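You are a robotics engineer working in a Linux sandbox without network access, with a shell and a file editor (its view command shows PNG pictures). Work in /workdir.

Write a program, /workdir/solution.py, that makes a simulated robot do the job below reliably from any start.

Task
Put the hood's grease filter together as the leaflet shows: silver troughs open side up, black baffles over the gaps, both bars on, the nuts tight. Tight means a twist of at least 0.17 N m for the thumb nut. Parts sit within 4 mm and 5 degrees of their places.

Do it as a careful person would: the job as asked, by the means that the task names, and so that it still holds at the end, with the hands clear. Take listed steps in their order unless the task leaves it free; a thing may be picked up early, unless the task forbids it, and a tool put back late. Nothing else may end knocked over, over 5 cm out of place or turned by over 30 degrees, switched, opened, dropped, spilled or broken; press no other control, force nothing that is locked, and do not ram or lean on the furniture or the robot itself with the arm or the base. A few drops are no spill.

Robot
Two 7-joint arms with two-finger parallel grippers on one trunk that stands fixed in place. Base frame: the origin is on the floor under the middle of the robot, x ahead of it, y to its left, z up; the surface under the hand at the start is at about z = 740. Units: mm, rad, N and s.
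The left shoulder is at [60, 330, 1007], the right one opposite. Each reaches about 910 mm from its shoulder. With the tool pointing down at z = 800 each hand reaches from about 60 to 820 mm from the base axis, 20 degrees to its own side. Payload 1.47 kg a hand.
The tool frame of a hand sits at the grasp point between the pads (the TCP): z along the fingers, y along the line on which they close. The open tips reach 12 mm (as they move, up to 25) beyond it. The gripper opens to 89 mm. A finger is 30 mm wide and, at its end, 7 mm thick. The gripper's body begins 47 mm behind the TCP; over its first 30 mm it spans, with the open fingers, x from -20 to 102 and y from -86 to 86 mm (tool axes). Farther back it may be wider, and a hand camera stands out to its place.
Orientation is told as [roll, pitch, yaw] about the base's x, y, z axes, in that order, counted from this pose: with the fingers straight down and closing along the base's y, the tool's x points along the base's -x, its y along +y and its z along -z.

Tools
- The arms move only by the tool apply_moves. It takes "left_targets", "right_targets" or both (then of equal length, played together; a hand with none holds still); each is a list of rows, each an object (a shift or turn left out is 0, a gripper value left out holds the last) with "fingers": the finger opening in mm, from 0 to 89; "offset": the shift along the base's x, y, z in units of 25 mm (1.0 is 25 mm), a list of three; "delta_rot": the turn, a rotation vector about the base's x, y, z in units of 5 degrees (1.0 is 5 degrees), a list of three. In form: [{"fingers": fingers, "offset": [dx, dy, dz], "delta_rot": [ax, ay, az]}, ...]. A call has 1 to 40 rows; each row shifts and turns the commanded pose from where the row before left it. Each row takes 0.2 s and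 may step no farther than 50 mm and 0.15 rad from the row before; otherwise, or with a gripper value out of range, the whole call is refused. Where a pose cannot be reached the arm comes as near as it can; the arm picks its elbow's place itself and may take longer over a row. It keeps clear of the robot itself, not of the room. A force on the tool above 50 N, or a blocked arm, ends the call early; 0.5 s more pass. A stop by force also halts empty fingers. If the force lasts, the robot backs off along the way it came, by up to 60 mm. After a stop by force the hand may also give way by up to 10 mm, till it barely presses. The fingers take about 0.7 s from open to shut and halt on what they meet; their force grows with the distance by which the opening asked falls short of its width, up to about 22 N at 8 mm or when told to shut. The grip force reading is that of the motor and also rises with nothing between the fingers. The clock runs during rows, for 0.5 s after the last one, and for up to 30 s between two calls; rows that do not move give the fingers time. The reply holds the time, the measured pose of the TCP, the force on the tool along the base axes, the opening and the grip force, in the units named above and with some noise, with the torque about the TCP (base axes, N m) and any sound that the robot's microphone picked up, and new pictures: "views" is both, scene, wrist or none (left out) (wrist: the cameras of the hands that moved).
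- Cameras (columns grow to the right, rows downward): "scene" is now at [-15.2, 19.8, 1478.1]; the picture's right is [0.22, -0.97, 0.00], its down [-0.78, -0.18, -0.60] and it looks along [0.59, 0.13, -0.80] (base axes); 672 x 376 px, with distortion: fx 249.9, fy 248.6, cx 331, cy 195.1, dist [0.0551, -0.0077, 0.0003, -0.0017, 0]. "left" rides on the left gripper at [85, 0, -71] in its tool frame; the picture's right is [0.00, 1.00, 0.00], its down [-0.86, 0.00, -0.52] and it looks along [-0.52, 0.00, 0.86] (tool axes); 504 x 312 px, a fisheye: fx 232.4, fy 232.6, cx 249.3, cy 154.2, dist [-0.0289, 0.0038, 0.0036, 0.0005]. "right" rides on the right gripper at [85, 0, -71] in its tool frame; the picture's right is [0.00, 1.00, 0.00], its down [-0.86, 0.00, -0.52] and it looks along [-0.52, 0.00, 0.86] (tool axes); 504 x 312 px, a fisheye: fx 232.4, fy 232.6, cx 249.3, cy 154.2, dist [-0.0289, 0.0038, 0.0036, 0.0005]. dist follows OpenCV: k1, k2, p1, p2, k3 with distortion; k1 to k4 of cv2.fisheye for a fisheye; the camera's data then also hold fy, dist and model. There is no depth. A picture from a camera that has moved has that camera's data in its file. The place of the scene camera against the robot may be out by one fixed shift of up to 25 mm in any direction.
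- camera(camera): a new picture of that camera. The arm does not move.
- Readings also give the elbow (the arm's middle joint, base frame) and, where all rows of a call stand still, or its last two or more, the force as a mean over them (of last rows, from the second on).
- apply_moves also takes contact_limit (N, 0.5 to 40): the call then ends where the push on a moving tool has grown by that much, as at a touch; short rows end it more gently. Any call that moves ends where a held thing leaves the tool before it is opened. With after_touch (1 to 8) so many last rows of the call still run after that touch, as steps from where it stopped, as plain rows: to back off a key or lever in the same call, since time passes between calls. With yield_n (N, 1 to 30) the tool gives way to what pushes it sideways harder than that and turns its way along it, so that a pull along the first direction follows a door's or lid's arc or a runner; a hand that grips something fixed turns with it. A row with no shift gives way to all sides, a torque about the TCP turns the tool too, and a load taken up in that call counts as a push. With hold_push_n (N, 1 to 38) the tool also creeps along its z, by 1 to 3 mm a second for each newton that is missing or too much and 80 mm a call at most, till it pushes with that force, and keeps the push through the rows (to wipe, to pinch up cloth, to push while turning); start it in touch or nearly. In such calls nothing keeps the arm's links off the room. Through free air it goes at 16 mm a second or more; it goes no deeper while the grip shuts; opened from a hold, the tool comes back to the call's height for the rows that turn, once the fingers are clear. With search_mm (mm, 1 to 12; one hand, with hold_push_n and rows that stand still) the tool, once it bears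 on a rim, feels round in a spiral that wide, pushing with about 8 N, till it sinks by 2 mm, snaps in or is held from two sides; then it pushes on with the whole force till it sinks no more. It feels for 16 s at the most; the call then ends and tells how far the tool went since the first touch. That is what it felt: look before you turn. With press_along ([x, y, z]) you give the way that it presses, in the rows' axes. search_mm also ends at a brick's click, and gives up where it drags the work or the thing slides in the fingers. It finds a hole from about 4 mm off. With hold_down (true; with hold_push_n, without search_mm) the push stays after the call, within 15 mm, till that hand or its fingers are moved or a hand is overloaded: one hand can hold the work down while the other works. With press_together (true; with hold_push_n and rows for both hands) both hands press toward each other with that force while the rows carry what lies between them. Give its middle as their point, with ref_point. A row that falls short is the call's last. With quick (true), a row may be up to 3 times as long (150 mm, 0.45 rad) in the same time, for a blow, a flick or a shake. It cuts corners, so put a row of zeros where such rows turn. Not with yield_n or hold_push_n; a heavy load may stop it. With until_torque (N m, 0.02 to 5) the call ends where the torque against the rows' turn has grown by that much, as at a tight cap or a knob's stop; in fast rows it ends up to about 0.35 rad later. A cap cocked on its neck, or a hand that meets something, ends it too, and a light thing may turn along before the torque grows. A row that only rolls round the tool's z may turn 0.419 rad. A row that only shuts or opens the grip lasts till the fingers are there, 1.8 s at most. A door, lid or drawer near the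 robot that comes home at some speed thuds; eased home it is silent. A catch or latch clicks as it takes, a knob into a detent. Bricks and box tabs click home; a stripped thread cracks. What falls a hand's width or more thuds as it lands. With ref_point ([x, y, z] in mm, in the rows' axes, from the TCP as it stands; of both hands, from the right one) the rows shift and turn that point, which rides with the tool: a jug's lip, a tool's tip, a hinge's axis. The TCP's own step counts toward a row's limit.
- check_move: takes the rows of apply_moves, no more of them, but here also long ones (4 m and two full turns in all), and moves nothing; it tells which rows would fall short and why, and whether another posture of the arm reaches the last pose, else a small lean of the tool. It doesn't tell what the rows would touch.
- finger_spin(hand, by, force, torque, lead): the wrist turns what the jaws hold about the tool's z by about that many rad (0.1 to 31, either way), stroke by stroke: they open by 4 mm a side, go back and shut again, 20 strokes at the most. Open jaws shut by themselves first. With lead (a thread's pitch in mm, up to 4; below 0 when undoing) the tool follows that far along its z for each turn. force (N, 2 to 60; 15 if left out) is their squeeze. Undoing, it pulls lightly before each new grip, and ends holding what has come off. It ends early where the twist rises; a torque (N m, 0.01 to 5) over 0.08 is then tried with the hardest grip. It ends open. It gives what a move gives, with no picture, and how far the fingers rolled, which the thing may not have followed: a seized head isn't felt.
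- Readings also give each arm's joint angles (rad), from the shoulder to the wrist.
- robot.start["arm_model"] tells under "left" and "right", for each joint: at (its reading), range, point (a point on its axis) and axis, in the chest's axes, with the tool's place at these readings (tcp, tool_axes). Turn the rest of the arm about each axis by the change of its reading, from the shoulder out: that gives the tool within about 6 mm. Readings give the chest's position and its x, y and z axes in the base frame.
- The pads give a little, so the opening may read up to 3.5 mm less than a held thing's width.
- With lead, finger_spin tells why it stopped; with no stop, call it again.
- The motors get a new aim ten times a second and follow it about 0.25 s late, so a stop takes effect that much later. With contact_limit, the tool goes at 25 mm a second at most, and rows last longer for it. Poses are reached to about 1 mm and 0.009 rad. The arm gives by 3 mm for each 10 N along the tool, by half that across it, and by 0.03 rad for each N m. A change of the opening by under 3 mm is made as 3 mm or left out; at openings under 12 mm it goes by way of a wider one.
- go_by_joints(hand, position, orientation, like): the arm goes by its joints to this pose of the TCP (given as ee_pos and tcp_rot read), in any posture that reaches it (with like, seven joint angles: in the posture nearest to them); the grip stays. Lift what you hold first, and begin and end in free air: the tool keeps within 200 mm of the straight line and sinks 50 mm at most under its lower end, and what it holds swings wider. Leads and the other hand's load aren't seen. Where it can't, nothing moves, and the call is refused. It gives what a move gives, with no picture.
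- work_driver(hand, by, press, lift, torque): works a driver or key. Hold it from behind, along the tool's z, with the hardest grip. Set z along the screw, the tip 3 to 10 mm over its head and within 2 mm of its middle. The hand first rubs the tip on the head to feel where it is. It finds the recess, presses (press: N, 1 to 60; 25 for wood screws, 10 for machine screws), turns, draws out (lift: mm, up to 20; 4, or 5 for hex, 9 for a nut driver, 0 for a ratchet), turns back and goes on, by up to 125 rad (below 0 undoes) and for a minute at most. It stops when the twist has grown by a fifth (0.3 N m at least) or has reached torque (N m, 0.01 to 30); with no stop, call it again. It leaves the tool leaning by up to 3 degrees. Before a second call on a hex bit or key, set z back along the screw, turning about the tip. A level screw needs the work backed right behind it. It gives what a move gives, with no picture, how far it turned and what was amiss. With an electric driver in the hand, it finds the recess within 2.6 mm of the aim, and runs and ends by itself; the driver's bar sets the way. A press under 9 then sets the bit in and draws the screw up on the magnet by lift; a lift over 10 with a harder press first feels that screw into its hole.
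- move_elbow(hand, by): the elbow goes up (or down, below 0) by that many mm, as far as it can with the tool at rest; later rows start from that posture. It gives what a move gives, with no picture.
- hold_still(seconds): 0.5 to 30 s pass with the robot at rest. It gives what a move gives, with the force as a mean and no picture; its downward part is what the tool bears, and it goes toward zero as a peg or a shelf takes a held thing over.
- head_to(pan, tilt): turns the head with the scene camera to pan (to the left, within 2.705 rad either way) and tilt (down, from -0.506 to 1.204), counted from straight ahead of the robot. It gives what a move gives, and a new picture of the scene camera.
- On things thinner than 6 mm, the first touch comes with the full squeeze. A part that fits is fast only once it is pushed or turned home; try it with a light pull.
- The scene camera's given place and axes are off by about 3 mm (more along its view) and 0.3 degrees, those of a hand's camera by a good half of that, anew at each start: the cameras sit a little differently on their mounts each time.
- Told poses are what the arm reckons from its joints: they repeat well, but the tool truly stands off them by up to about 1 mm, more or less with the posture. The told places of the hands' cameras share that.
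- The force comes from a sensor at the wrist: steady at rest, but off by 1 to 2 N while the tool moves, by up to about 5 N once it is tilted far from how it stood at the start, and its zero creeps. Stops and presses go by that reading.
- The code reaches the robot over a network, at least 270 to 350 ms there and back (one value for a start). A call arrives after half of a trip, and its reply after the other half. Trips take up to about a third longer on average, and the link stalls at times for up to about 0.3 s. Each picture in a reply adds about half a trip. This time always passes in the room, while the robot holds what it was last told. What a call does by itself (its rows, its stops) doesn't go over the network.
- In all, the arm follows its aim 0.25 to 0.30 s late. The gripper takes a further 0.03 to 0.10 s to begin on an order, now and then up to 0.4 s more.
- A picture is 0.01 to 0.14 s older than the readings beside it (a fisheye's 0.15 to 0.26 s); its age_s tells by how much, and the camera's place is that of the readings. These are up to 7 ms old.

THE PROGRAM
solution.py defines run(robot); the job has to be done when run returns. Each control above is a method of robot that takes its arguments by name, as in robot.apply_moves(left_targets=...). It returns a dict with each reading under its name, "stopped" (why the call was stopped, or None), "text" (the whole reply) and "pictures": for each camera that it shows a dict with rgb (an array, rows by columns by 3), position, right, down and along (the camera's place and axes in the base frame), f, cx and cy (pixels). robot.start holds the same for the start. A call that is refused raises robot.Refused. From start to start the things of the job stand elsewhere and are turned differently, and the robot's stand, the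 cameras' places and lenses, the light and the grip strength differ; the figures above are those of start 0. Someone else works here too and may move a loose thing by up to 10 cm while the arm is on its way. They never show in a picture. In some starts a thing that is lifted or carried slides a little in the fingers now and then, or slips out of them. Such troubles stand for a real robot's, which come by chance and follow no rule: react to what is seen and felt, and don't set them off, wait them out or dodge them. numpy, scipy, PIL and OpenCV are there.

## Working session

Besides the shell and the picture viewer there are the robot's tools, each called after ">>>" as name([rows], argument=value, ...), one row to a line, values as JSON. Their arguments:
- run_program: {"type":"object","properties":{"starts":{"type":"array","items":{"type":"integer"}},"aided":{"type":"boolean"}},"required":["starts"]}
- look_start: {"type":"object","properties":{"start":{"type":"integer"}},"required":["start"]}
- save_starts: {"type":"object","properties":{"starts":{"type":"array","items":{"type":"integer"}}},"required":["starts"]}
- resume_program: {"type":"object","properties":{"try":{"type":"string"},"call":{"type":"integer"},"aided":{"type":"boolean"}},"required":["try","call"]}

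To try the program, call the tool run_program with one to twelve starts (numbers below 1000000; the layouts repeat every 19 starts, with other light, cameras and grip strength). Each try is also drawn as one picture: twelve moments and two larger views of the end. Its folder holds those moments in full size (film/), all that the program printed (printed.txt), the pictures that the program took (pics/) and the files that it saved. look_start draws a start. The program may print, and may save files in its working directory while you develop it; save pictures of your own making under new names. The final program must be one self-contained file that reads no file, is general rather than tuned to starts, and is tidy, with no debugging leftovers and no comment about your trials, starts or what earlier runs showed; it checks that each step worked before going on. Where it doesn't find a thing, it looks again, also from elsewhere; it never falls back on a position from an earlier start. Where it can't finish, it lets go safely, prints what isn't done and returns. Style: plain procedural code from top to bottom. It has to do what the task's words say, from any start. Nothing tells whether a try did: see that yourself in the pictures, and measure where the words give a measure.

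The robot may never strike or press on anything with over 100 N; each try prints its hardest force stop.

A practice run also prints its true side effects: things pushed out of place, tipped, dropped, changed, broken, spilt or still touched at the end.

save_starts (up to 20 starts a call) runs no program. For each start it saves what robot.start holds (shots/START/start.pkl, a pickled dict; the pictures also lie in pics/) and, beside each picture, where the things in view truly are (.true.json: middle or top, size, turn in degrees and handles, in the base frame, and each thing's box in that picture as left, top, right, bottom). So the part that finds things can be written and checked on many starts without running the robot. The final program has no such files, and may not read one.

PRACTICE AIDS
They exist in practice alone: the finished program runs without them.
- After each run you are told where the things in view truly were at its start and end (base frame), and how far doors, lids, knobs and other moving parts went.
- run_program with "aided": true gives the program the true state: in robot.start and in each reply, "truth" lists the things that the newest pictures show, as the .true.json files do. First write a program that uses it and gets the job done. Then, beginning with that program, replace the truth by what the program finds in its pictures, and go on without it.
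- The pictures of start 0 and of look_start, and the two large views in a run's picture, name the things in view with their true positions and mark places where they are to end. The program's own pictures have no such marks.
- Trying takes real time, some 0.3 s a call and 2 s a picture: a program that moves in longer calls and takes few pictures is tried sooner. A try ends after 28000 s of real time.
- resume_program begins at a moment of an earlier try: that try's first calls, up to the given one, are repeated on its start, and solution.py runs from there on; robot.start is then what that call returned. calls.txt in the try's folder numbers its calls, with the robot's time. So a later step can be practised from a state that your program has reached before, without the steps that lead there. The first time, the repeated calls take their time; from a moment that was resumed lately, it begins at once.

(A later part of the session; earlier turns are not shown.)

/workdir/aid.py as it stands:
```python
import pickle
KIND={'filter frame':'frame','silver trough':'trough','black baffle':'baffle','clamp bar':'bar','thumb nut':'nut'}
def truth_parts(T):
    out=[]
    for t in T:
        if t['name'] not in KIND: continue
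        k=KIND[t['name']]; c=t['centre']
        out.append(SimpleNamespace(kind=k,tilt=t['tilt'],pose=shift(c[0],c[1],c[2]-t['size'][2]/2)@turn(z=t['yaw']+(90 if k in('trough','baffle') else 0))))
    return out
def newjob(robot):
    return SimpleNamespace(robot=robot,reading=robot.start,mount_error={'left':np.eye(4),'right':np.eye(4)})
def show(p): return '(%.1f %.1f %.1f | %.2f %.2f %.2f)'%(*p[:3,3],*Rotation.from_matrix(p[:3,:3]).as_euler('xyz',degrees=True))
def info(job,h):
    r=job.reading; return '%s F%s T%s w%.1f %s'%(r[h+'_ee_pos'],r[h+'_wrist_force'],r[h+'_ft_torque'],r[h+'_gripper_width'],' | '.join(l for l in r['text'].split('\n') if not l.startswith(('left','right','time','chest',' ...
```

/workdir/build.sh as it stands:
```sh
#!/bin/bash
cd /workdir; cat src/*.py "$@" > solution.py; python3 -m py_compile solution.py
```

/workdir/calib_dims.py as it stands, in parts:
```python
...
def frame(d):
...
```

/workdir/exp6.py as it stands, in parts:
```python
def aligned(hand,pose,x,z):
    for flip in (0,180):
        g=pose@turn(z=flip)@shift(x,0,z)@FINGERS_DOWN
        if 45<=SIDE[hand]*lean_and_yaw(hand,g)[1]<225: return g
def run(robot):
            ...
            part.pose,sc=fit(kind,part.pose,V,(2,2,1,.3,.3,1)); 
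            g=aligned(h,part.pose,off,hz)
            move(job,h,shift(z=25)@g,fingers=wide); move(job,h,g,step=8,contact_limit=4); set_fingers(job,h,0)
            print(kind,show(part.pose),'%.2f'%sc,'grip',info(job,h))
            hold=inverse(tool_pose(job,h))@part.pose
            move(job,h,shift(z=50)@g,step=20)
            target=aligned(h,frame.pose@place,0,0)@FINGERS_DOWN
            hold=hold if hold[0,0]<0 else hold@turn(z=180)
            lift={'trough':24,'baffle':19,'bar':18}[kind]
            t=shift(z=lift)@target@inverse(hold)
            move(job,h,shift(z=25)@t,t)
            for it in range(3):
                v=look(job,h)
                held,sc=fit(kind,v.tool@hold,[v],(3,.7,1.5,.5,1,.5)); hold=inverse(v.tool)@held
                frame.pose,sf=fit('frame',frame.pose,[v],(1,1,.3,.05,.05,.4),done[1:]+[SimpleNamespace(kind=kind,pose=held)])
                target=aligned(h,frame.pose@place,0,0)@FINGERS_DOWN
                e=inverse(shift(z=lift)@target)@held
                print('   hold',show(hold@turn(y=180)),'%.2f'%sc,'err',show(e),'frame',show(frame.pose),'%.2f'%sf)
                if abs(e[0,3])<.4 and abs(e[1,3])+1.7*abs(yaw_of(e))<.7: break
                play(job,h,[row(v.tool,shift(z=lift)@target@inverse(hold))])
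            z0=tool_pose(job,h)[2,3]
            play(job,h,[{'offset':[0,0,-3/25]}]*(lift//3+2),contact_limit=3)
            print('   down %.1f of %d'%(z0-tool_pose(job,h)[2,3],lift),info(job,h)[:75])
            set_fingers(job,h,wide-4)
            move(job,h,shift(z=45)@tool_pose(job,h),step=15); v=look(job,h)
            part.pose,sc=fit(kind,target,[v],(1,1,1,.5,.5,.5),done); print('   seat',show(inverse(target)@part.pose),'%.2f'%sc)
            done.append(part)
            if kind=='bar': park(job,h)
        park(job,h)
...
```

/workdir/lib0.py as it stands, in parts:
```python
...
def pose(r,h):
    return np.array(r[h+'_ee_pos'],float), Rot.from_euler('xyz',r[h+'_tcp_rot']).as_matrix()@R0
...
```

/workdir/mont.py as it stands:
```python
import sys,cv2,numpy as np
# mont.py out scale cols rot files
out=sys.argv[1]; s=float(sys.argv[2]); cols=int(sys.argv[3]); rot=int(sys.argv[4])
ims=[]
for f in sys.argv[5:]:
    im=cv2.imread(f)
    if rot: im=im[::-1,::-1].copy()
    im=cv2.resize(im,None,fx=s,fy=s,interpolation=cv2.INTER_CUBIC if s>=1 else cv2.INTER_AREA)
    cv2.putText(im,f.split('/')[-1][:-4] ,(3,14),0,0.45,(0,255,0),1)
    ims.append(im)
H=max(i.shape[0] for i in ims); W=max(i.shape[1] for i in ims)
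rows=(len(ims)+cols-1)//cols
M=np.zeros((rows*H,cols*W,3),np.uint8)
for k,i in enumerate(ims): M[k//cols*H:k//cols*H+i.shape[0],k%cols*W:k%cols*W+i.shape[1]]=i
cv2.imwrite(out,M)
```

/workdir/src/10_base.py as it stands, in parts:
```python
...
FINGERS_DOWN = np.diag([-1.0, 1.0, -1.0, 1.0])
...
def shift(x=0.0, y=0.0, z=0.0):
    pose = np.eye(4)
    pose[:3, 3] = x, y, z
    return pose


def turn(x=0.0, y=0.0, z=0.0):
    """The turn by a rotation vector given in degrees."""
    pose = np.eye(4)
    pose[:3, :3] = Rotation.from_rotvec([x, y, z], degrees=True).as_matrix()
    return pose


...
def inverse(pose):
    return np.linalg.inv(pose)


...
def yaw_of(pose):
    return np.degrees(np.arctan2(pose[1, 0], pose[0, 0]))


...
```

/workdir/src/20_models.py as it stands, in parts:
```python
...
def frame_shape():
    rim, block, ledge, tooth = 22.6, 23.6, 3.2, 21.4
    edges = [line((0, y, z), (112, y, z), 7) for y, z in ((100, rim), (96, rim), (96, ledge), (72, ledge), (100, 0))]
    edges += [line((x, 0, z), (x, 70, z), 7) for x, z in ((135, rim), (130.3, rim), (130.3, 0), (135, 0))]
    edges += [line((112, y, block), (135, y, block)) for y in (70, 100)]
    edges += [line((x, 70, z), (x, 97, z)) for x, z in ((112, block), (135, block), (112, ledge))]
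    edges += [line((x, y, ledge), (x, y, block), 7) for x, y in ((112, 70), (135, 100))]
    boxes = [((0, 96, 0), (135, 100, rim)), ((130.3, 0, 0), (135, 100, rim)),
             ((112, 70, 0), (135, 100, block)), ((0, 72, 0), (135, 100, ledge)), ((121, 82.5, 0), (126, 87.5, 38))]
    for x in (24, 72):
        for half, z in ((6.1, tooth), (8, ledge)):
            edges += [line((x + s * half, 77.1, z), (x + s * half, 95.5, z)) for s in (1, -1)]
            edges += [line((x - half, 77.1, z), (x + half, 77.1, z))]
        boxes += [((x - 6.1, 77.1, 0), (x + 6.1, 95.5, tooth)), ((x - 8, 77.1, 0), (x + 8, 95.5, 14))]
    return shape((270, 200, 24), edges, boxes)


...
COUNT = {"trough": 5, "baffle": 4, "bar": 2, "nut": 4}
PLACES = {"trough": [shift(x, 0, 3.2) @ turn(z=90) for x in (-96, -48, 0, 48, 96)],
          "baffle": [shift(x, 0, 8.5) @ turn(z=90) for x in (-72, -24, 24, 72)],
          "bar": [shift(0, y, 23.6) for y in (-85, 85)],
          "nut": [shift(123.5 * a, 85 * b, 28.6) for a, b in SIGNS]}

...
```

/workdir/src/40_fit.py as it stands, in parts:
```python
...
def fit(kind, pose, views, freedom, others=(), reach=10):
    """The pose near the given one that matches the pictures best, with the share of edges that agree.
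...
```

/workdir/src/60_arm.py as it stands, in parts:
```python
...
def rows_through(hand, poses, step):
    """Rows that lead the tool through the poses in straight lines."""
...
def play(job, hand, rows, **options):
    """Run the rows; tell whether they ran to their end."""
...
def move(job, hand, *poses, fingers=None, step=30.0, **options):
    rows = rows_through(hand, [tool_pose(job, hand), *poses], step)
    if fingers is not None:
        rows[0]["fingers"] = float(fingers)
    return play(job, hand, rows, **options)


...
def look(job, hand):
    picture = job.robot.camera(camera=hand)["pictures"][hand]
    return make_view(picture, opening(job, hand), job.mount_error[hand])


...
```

```bash
cd /workdir; ls runs/009_start6/pics/*.png | sed 's/.*\///' | tr '\n' ' '; P=runs/009_start6/pics; python3 mont.py tmp/a.png 1.5 2 0 $P/035_left.png $P/151_right.png $P/173_right.png $P/217_left.png $P/224_left.png $P/246_right.png 2>&1 | tail -1
```

```text
000_left.png 000_right.png 000_scene.png 005_right.png 007_right.png 010_right.png 014_left.png 017_left.png 019_left.png 023_left.png 025_left.png 033_left.png 036_left.png 038_left.png 044_left.png 047_left.png 049_left.png 057_left.png 059_left.png 064_left.png 067_left.png 069_left.png 077_left.png 079_left.png 084_left.png 086_left.png 089_left.png 096_left.png 098_left.png 103_left.png 105_left.png 108_left.png 115_left.png 117_left.png 122_left.png 126_right.png 128_right.png 135_right.png 137_right.png 141_right.png 144_right.png 146_right.png 153_right.png 155_right.png 157_right.png 162_right.png 165_right.png 167_right.png 174_right.png 176_right.png 178_right.png 183_right.png 186_right.png 188_right.png 194_right.png 197_right.png 199_right.png 203_right.png 207_left.png 209_left.png 215_left.png 217_left.png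 220_left.png 224_left.png 227_right.png 229_right.png 236_right.png 238_right.png 240_right.png 246_right.png 
```

```bash
cd /workdir; P=runs/009_start6/pics; python3 mont.py tmp/a.png 1.4 2 0 $P/079_left.png $P/155_right.png $P/178_right.png $P/217_left.png $P/238_right.png $P/246_right.png
```

```text
(no output)
```

View /workdir/tmp/a.png

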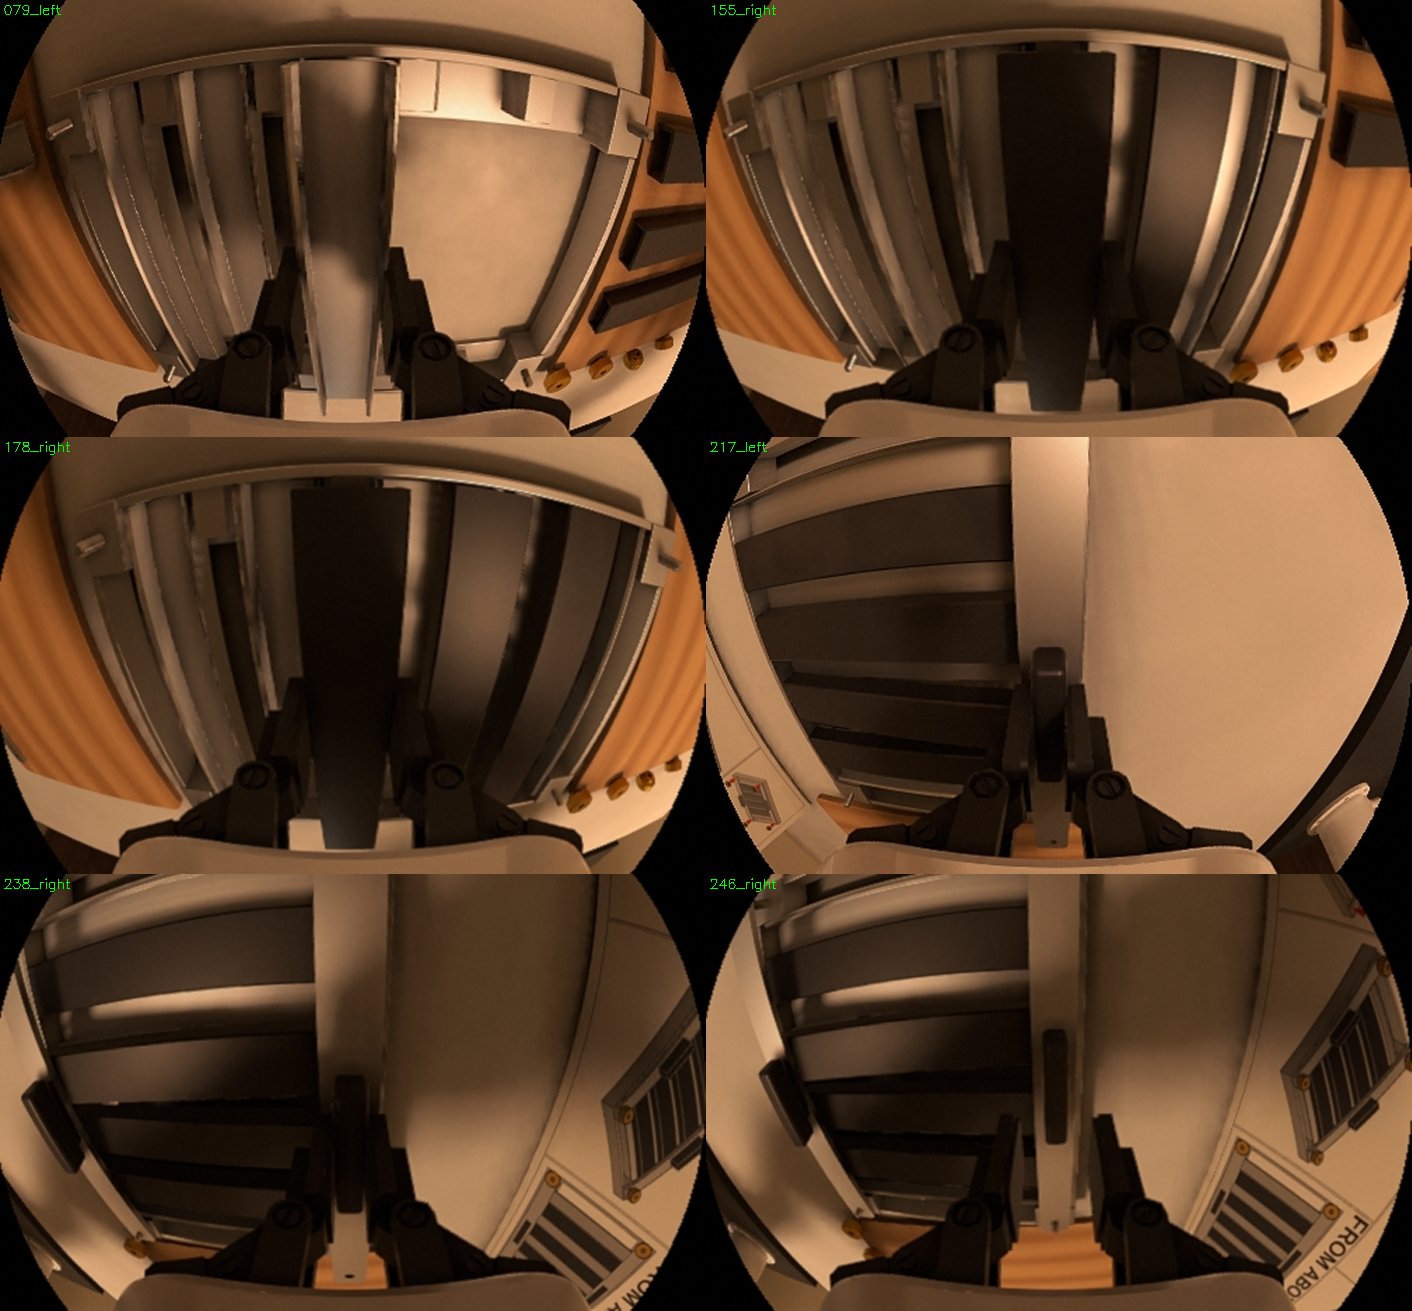

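```bash
cd /workdir; python3 - <<'E'
s=open('src/20_models.py').read()
s=s.replace("22.6, 23.6, 3.2, 21.4","23, 24, 3.9, 22").replace("shift(x, 0, 3.2)","shift(x, 0, 4)").replace("shift(x, 0, 8.5)","shift(x, 0, 10)").replace("shift(0, y, 23.6)","shift(0, y, 24)").replace("85 * b, 28.6)","85 * b, 29)")
open('src/20_models.py','w').write(s)
s=open('exp6.py').read()
a=s.index("            move(job,h,shift(z=25)@t,t)"); b=s.index("            z0=tool_pose")
s=s[:a]+'''            inward=np.sign((inverse(t)@frame.pose)[1,3])
            A=t@shift(15,0,-20) if kind!='bar' else t@shift(30,45*inward,-45)
            move(job,h,shift(z=10)@A,A); v=look(job,h)
            held,sc=fit(kind,v.tool@hold,[v],(3,.3,1.5,.15,1,.4)); hold=inverse(v.tool)@held
            frame.pose,sf=fit('frame',frame.pose,[v],(1.5,1.5,.5,.05,.05,.4),done[1:]+[SimpleNamespace(kind=kind,pose=held)])
            target=aligned(h,frame.pose@place,0,0)@FINGERS_DOWN
            print('   hold',show(hold@turn(y=180)),'%.2f'%sc,'frame',show(frame.pose),'%.2f'%sf)
            t=shift(z=lift)@target@inverse(hold)
            for it in range(4):
                play(job,h,rows_through(h,[v.tool,t],20))
                v=look(job,h); e=inverse(shift(z=lift)@target)@v.tool@hold
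                print('   err',show(e))
                if abs(e[0,3])<.4 and abs(e[1,3])+1.7*abs(yaw_of(e))<.7: break
'''+s[b:]
s=s.replace("'bar':18}","'bar':19}").replace("'baffle':19","'baffle':18")
open('exp6.py','w').write(s)
E
./build.sh aid.py exp6.py
```

```text
(no output)
```

>>> run_program(starts=[6], aided=true)

```text
start 6: the program ran to its end; ended at 329 s after 215 calls; force stops 0; side effects: none; picture: runs/010_start6/film.png
truly, at the start (base frame, mm): filter frame middle [591.0, 38.0, 759.0], turned -91.0 degrees; silver trough middle [488.0, 308.0, 756.0], turned 3.0 degrees; silver trough middle [548.0, 311.0, 756.0], turned 3.0 degrees; silver trough middle [608.0, 314.0, 756.0], turned 3.0 degrees; silver trough middle [667.0, 317.0, 756.0], turned 3.0 degrees; silver trough middle [727.0, 320.0, 756.0], turned 3.0 degrees; black baffle middle [551.0, -235.0, 755.0], turned 5.0 degrees; black baffle middle [611.0, -230.0, 755.0], turned 5.0 degrees; black baffle middle [671.0, -225.0, 755.0], turned 5.0 degrees; black baffle middle [731.0, -221.0, 755.0], turned 5.0 degrees; clamp bar middle [606.0, 452.0, 759.0], turned 3.0 degrees; clamp bar middle [627.0, -367.0, 759.0], turned 5.0 degrees; thumb nut middle [460.0, -143.0, 755.0], turned -66.0 degrees; thumb nut middle [460.0, -199.0, 755.0], turned -37.0 degrees; thumb nut middle [445.0, -270.0, 752.0], turned 92.0 degrees; thumb nut middle [456.0, -323.0, 751.0], turned 84.0 degrees
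truly, at the end (base frame, mm): filter frame middle [592.0, 39.0, 759.0], turned -91.0 degrees; silver trough middle [592.0, 134.0, 752.0], turned 90.0 degrees; silver trough middle [592.0, 86.0, 752.0], turned 90.0 degrees; silver trough middle [592.0, 39.0, 752.0], turned 89.0 degrees; silver trough middle [592.0, -9.0, 752.0], turned 89.0 degrees; silver trough middle [590.0, -57.0, 752.0], turned 89.0 degrees; black baffle middle [591.0, -34.0, 757.0], turned -91.0 degrees; black baffle middle [592.0, 14.0, 757.0], turned -91.0 degrees; black baffle middle [592.0, 61.0, 757.0], turned -91.0 degrees; black baffle middle [593.0, 111.0, 757.0], turned -91.0 degrees; clamp bar middle [507.0, 39.0, 775.0], turned -91.0 degrees; clamp bar middle [677.0, 37.0, 775.0], turned 90.0 degrees; thumb nut middle [460.0, -143.0, 755.0], turned -66.0 degrees; thumb nut middle [460.0, -199.0, 755.0], turned -37.0 degrees; thumb nut middle [445.0, -270.0, 752.0], turned 92.0 degrees; thumb nut middle [456.0, -323.0, 751.0], turned 84.0 degrees
(550.6 -236.6 747.1 | 0.03 0.09 94.41) 0.83 grip [549.7, -221.5, 775.0] F[0.1, 0.1, 0.3] T[-0.06, 0.03, 0.01] w30.9 
   hold (-14.8 -0.0 30.1 | -0.07 0.28 0.10) 0.92 frame (590.9 37.9 739.5 | 0.02 -0.17 -90.73) 0.80
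   err (0.0 0.4 0.4 | 0.18 -0.15 0.05)
   down 21.1 of 18 [605.2, -33.6, 777.2] F[0.1, -0.2, 0.4] T[0.04, -0.02, 0.01] w30.9 stopped 
   seat (-0.9 0.1 -1.1 | -0.01 -0.61 0.07) 0.93
baffle (610.5 -231.8 746.9 | -0.02 0.26 94.49) 0.83 grip [608.6, -216.9, 774.6] F[0.4, -0.2, 0.3] T[0.08, 0.05, -0.02] w30.9 
   hold (-14.2 -0.0 29.4 | 0.18 0.71 0.18) 0.92 frame (590.9 37.0 739.4 | 0.02 -0.14 -90.66) 0.84
   err (0.3 -0.5 0.8 | 0.01 -0.08 0.07)
   down 21.1 of 18 [605.3, 14.4, 776.7] F[0.2, 0.0, 0.0] T[0.02, -0.01, 0.01] w30.9 stopped in
   seat (-0.8 -0.9 -0.6 | -0.03 -0.67 0.10) 0.92
baffle (670.7 -226.1 748.0 | 0.12 0.02 94.38) 0.77 grip [670.7, -210.6, 775.8] F[0.0, 0.0, 0.4] T[0.11, 0.02, 0.01] w31.3 
   hold (-15.5 -0.2 29.9 | -0.00 0.17 0.67) 0.86 frame (591.0 37.7 739.6 | 0.02 -0.14 -90.67) 0.80
   err (0.6 0.7 0.7 | 0.14 -0.25 0.02)
   err (-0.6 -0.6 0.1 | 0.06 0.32 -0.46)
   err (-0.1 0.1 -0.0 | 0.10 -0.18 0.03)
   down 18.5 of 18 [607.0, 62.1, 778.1] F[0.4, -0.1, 0.4] T[0.01, -0.04, 0.0] w31.3 stopped in
   seat (-0.7 -0.1 -0.6 | -0.05 -0.65 0.18) 0.90
baffle (730.1 -222.3 745.3 | -0.10 0.34 94.43) 0.80 grip [729.5, -206.6, 773.2] F[-0.2, 0.7, 2.3] T[-0.01, 0.02, -0.03] w31.3 
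   hold (-15.1 -0.1 28.4 | -0.07 0.95 0.09) 0.83 frame (591.2 37.7 740.1 | 0.02 -0.15 -90.63) 0.78
   err (0.2 -0.1 0.5 | 0.11 0.20 -0.32)
   down 21.1 of 18 [607.2, 109.8, 775.1] F[-0.1, -0.2, 0.5] T[0.02, -0.05, -0.01] w30.9 stoppe
   seat (-0.5 0.2 -1.1 | -0.02 -0.60 -0.21) 0.91
bar (605.1 452.9 747.5 | -0.01 -0.30 2.65) 0.88 grip [605.3, 453.0, 779.9] F[-0.6, -0.5, 2.1] T[0.04, 0.3, 0.03] w12.0 
   hold (-0.5 -0.2 32.7 | 0.16 0.02 0.07) 0.91 frame (591.8 39.2 739.6 | 0.02 -0.14 -90.54) 0.85
   err (0.1 0.1 -0.0 | -0.16 -0.04 -0.11)
   down 17.9 of 19 [506.4, 39.0, 796.3] F[-0.7, 0.1, 1.7] T[0.35, -0.02, 0.06] w12.0 stopped i
   seat (0.1 -0.3 -0.2 | -0.18 0.22 -0.11) 0.80
bar (625.4 -367.7 747.5 | 0.30 0.00 4.37) 0.87 grip [625.8, -367.5, 779.7] F[0.3, -0.1, 0.4] T[0.0, 0.04, 0.0] w12.0 
   hold (-1.0 0.1 32.2 | 0.13 0.14 0.13) 0.85 frame (590.2 38.1 740.5 | 0.00 -0.11 -90.98) 0.71
   err (0.1 -0.0 -0.6 | 0.06 -0.13 0.08)
   down 5.2 of 19 [675.0, 37.9, 809.9] F[0.5, 0.2, -0.7] T[-0.04, 0.08, 0.0] w12.0 stopped in
   seat (0.5 1.4 0.3 | -0.15 -0.15 0.45) 0.86
```

```bash
cd /workdir && ls && cat build.sh && cat src/10_base.py src/20_models.py
```

```text
__pycache__
aid.py
an4.py
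build.sh
calib_dims.py
cam.py
dev.py
exp1.py
exp2.py
exp3.py
exp4.py
exp5.py
exp6.py
lib0.py
list_truth.py
mont.py
pics
runs
shots
solution.py
src
start0
tmp
up.py
#!/bin/bash
cd /workdir; cat src/*.py "$@" > solution.py; python3 -m py_compile solution.py
"""Assemble the grease filter: five troughs, four baffles, two clamp bars, four thumb nuts.

Lengths are in mm and poses are 4x4 matrices in the base frame. A part's own frame has its
origin in the middle of its underside, x along its length and z up.
"""
from types import SimpleNamespace

import cv2
import numpy as np
from scipy.spatial.transform import Rotation

TABLE = 740.0
BOARD = 8.0
SIDE = {"left": 1, "right": -1}
OTHER = {"left": "right", "right": "left"}
UP = np.array([0.0, 0.0, 1.0])
FINGERS_DOWN = np.diag([-1.0, 1.0, -1.0, 1.0])
SIGNS = ((1, 1), (1, -1), (-1, 1), (-1, -1))


class GiveUp(Exception):
    """A step cannot be finished."""


# ---------------------------------------------------------------- poses

def shift(x=0.0, y=0.0, z=0.0):
    pose = np.eye(4)
    pose[:3, 3] = x, y, z
    return pose


def turn(x=0.0, y=0.0, z=0.0):
    """The turn by a rotation vector given in degrees."""
    pose = np.eye(4)
    pose[:3, :3] = Rotation.from_rotvec([x, y, z], degrees=True).as_matrix()
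    return pose


def nudge(six):
    return shift(*six[:3]) @ turn(*six[3:])


def inverse(pose):
    return np.linalg.inv(pose)


def carry(pose, points):
    return np.asarray(points, float) @ pose[:3, :3].T + pose[:3, 3]


def turn_of(pose):
    return Rotation.from_matrix(pose[:3, :3]).as_rotvec(degrees=True)


def yaw_of(pose):
    return np.degrees(np.arctan2(pose[1, 0], pose[0, 0]))


def tilt_of(pose):
    return np.degrees(np.arccos(np.clip(pose[2, 2], -1, 1)))


def unit(vectors):
    return vectors / (np.linalg.norm(vectors, axis=-1, keepdims=True) + 1e-12)


def apart(a, b):
    """The level distance between two poses."""
    return float(np.linalg.norm(a[:2, 3] - b[:2, 3]))


# ---------------------------------------------------------------- shapes of the parts

def line(start, end, spacing=5.0):
    """Points on a straight edge, each with its direction."""
    start, end = np.array(start, float), np.array(end, float)
    length = np.linalg.norm(end - start)
    count = max(2, round(length / spacing))
    along = 0.5 + ((np.arange(count) + 0.5) / count - 0.5) * (1 - 1 / length)
    return np.hstack([start + along[:, None] * (end - start), np.tile((end - start) / length, (count, 1))])


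def ring(x, y, z, radius, count):
    angle = (np.arange(count) + 0.25) * 2 * np.pi / count
    c, s, zero = np.cos(angle), np.sin(angle), np.zeros(count)
    return np.stack([x + radius * c, y + radius * s, z + zero, -s, c, zero], 1)


def shape(size, edges, boxes):
    """A part that is symmetric in x and y, from the edges and solid boxes of one quarter."""
    edges, boxes = np.vstack(edges), np.array(boxes, float)
    mirrored = [np.sort(boxes * (a, b, 1), axis=1) for a, b in SIGNS]
    for k, (a, b) in enumerate(SIGNS):
        for axis, sign in enumerate((a, b)):
            middle = boxes[:, 0, axis] == 0
            mirrored[k][middle, :, axis] = boxes[middle, 1, axis][:, None] * (-1, 1)
    return SimpleNamespace(size=np.array(size, float), boxes=np.unique(np.vstack(mirrored), axis=0),
                           edges=np.vstack([edges * (a, b, 1, a, b, 1) for a, b in SIGNS]))


def frame_shape():
    rim, block, ledge, tooth = 23, 24, 3.9, 22
    edges = [line((0, y, z), (112, y, z), 7) for y, z in ((100, rim), (96, rim), (96, ledge), (72, ledge), (100, 0))]
    edges += [line((x, 0, z), (x, 70, z), 7) for x, z in ((135, rim), (130.3, rim), (130.3, 0), (135, 0))]
    edges += [line((112, y, block), (135, y, block)) for y in (70, 100)]
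    edges += [line((x, 70, z), (x, 97, z)) for x, z in ((112, block), (135, block), (112, ledge))]
    edges += [line((x, y, ledge), (x, y, block), 7) for x, y in ((112, 70), (135, 100))]
    boxes = [((0, 96, 0), (135, 100, rim)), ((130.3, 0, 0), (135, 100, rim)),
             ((112, 70, 0), (135, 100, block)), ((0, 72, 0), (135, 100, ledge)), ((121, 82.5, 0), (126, 87.5, 38))]
    for x in (24, 72):
        for half, z in ((6.1, tooth), (8, ledge)):
            edges += [line((x + s * half, 77.1, z), (x + s * half, 95.5, z)) for s in (1, -1)]
            edges += [line((x - half, 77.1, z), (x + half, 77.1, z))]
        boxes += [((x - 6.1, 77.1, 0), (x + 6.1, 95.5, tooth)), ((x - 8, 77.1, 0), (x + 8, 95.5, 14))]
    return shape((270, 200, 24), edges, boxes)


def channel_shape(half, height, web):
    """A U of thin sheet whose web starts at the given height."""
    sheet = 1.0
    inner = half - sheet
    edges = [line((0, half, z), (95, half, z), 6) for z in (0, height)]
    edges += [line((95, half, 0), (95, half, height), 4), line((95, 0, web + sheet), (95, half, web + sheet), 2.5)]
    if web == 0:
        edges += [line((0, inner, sheet), (95, inner, sheet), 9)]
    return shape((190, 2 * half, height), edges,
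                 [((0, inner, 0), (95, half, height)), ((0, 0, web), (95, half, web + sheet))])


def bar_shape():
    edges = [line((0, 11.1, 5), (131, 11.1, 5), 6), line((134, 0, 5), (134, 9, 5), 2.5), ring(123.5, 0, 5, 3.15, 5),
             line((0, 11.1, 0), (131, 11.1, 0), 12), line((0, 5.4, 20.6), (28, 5.4, 20.6), 6),
             line((0, 5.8, 5), (28, 5.8, 5), 6), line((29.7, 0, 5), (29.7, 4.5, 5), 2),
             line((29.2, 0, 20.6), (29.2, 4.5, 20.6), 2), line((29.3, 5.3, 6), (29.3, 5.3, 19), 4)]
    return shape((268, 22, 22), edges, [((0, 0, 0), (134, 11.1, 5)), ((0, 0, 0), (29.2, 5.3, 20.6))])


SHAPES = {"frame": frame_shape(), "trough": channel_shape(15, 16, 0), "baffle": channel_shape(15.5, 14, 13),
          "bar": bar_shape(), "nut": shape((25, 25, 15), [ring(0, 0, 15, 12.5, 4)], [((0, 0, 0), (10.5, 10.5, 15))])}
COUNT = {"trough": 5, "baffle": 4, "bar": 2, "nut": 4}
PLACES = {"trough": [shift(x, 0, 4) @ turn(z=90) for x in (-96, -48, 0, 48, 96)],
          "baffle": [shift(x, 0, 10) @ turn(z=90) for x in (-72, -24, 24, 72)],
          "bar": [shift(0, y, 24) for y in (-85, 85)],
          "nut": [shift(123.5 * a, 85 * b, 29) for a, b in SIGNS]}


def blocked(points, eye, boxes):
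    """Which points are hidden from the eye by one of the boxes."""
    way = eye - points
    way = np.where(np.abs(way) < 1e-9, 1e-9, way)[:, None]
    a, b = (boxes[:, 0] + 0.05 - points[:, None]) / way, (boxes[:, 1] - 0.05 - points[:, None]) / way
    enter, leave = np.minimum(a, b).max(2), np.maximum(a, b).min(2)
    return ((enter < leave) & (leave > 0) & (enter < 1)).any(1)


def nut_edges(eye):
    """The outline of a nut and the mouth of its hole, as they show from the eye."""
    bearing = np.arctan2(eye[1], eye[0])
    edges = [ring(0, 0, 15 if eye[2] > 7 else 0, 2.9, 10)] if abs(eye[2] - 7) > 0.2 * np.linalg.norm(eye) else []
    for radius, low, high, count in ((12.4, 5, 15, 28), (6, 0, 5, 12)):
        for z, facing in ((low, eye[2] < low), (high, eye[2] > high)):
            rim = ring(0, 0, z, radius, count)
            edges.append(rim[facing | (rim[:, :2] @ eye[:2] > radius ** 2)])
        spread = np.arccos(min(1.0, radius / (np.hypot(*eye[:2]) + 1e-9)))
        for angle in (bearing + spread, bearing - spread) if spread > 0.8 else ():
            x, y = radius * np.cos(angle), radius * np.sin(angle)
            edges.append(line((x, y, low), (x, y, high), 2))
    edges = np.vstack(edges)
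    steps = edges[:, None, :3] + unit(eye - edges[:, :3])[:, None] * np.arange(1, 30, 1.5)[:, None]
    inside = (np.hypot(steps[..., 0], steps[..., 1]) < 12.1) & (np.abs(steps[..., 2] - 10) < 4.9)
    return edges[~inside.any(1)]


def edges_from(kind, eye):
    if kind == "nut":
        return nut_edges(eye)
    model = SHAPES[kind]
    return model.edges[~blocked(model.edges[:, :3], eye, model.boxes)]


def fingertip(opening):
    """How far the fingertips reach beyond the tool's grasp point."""
    return float(np.interp(opening, (0, 10, 20, 30, 38, 45, 60, 75, 89),
                           (24.4, 25, 25.4, 25.2, 24.6, 23.6, 21.1, 17.4, 12.4)))


def finger_hulls(opening):
    """Corner points, in the tool's frame, of the convex pieces of both fingers."""
    y, z = opening / 2, fingertip(opening)
    pieces = ((15, ((y, z), (y + 7, z), (y, z - 15), (y + 7, z - 15))),
              (15, ((y, z - 15), (y + 12.5, z - 15), (y, z - 52), (y + 14, z - 52))),
              (12, ((y + 2, z - 48), (y + 17, z - 44), (y + 41, z - 72), (y + 2, z - 72))))
    return [np.array([(x, side * v, w) for x in (-half, half) for v, w in outline])
            for side in (1, -1) for half, outline in pieces]
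```

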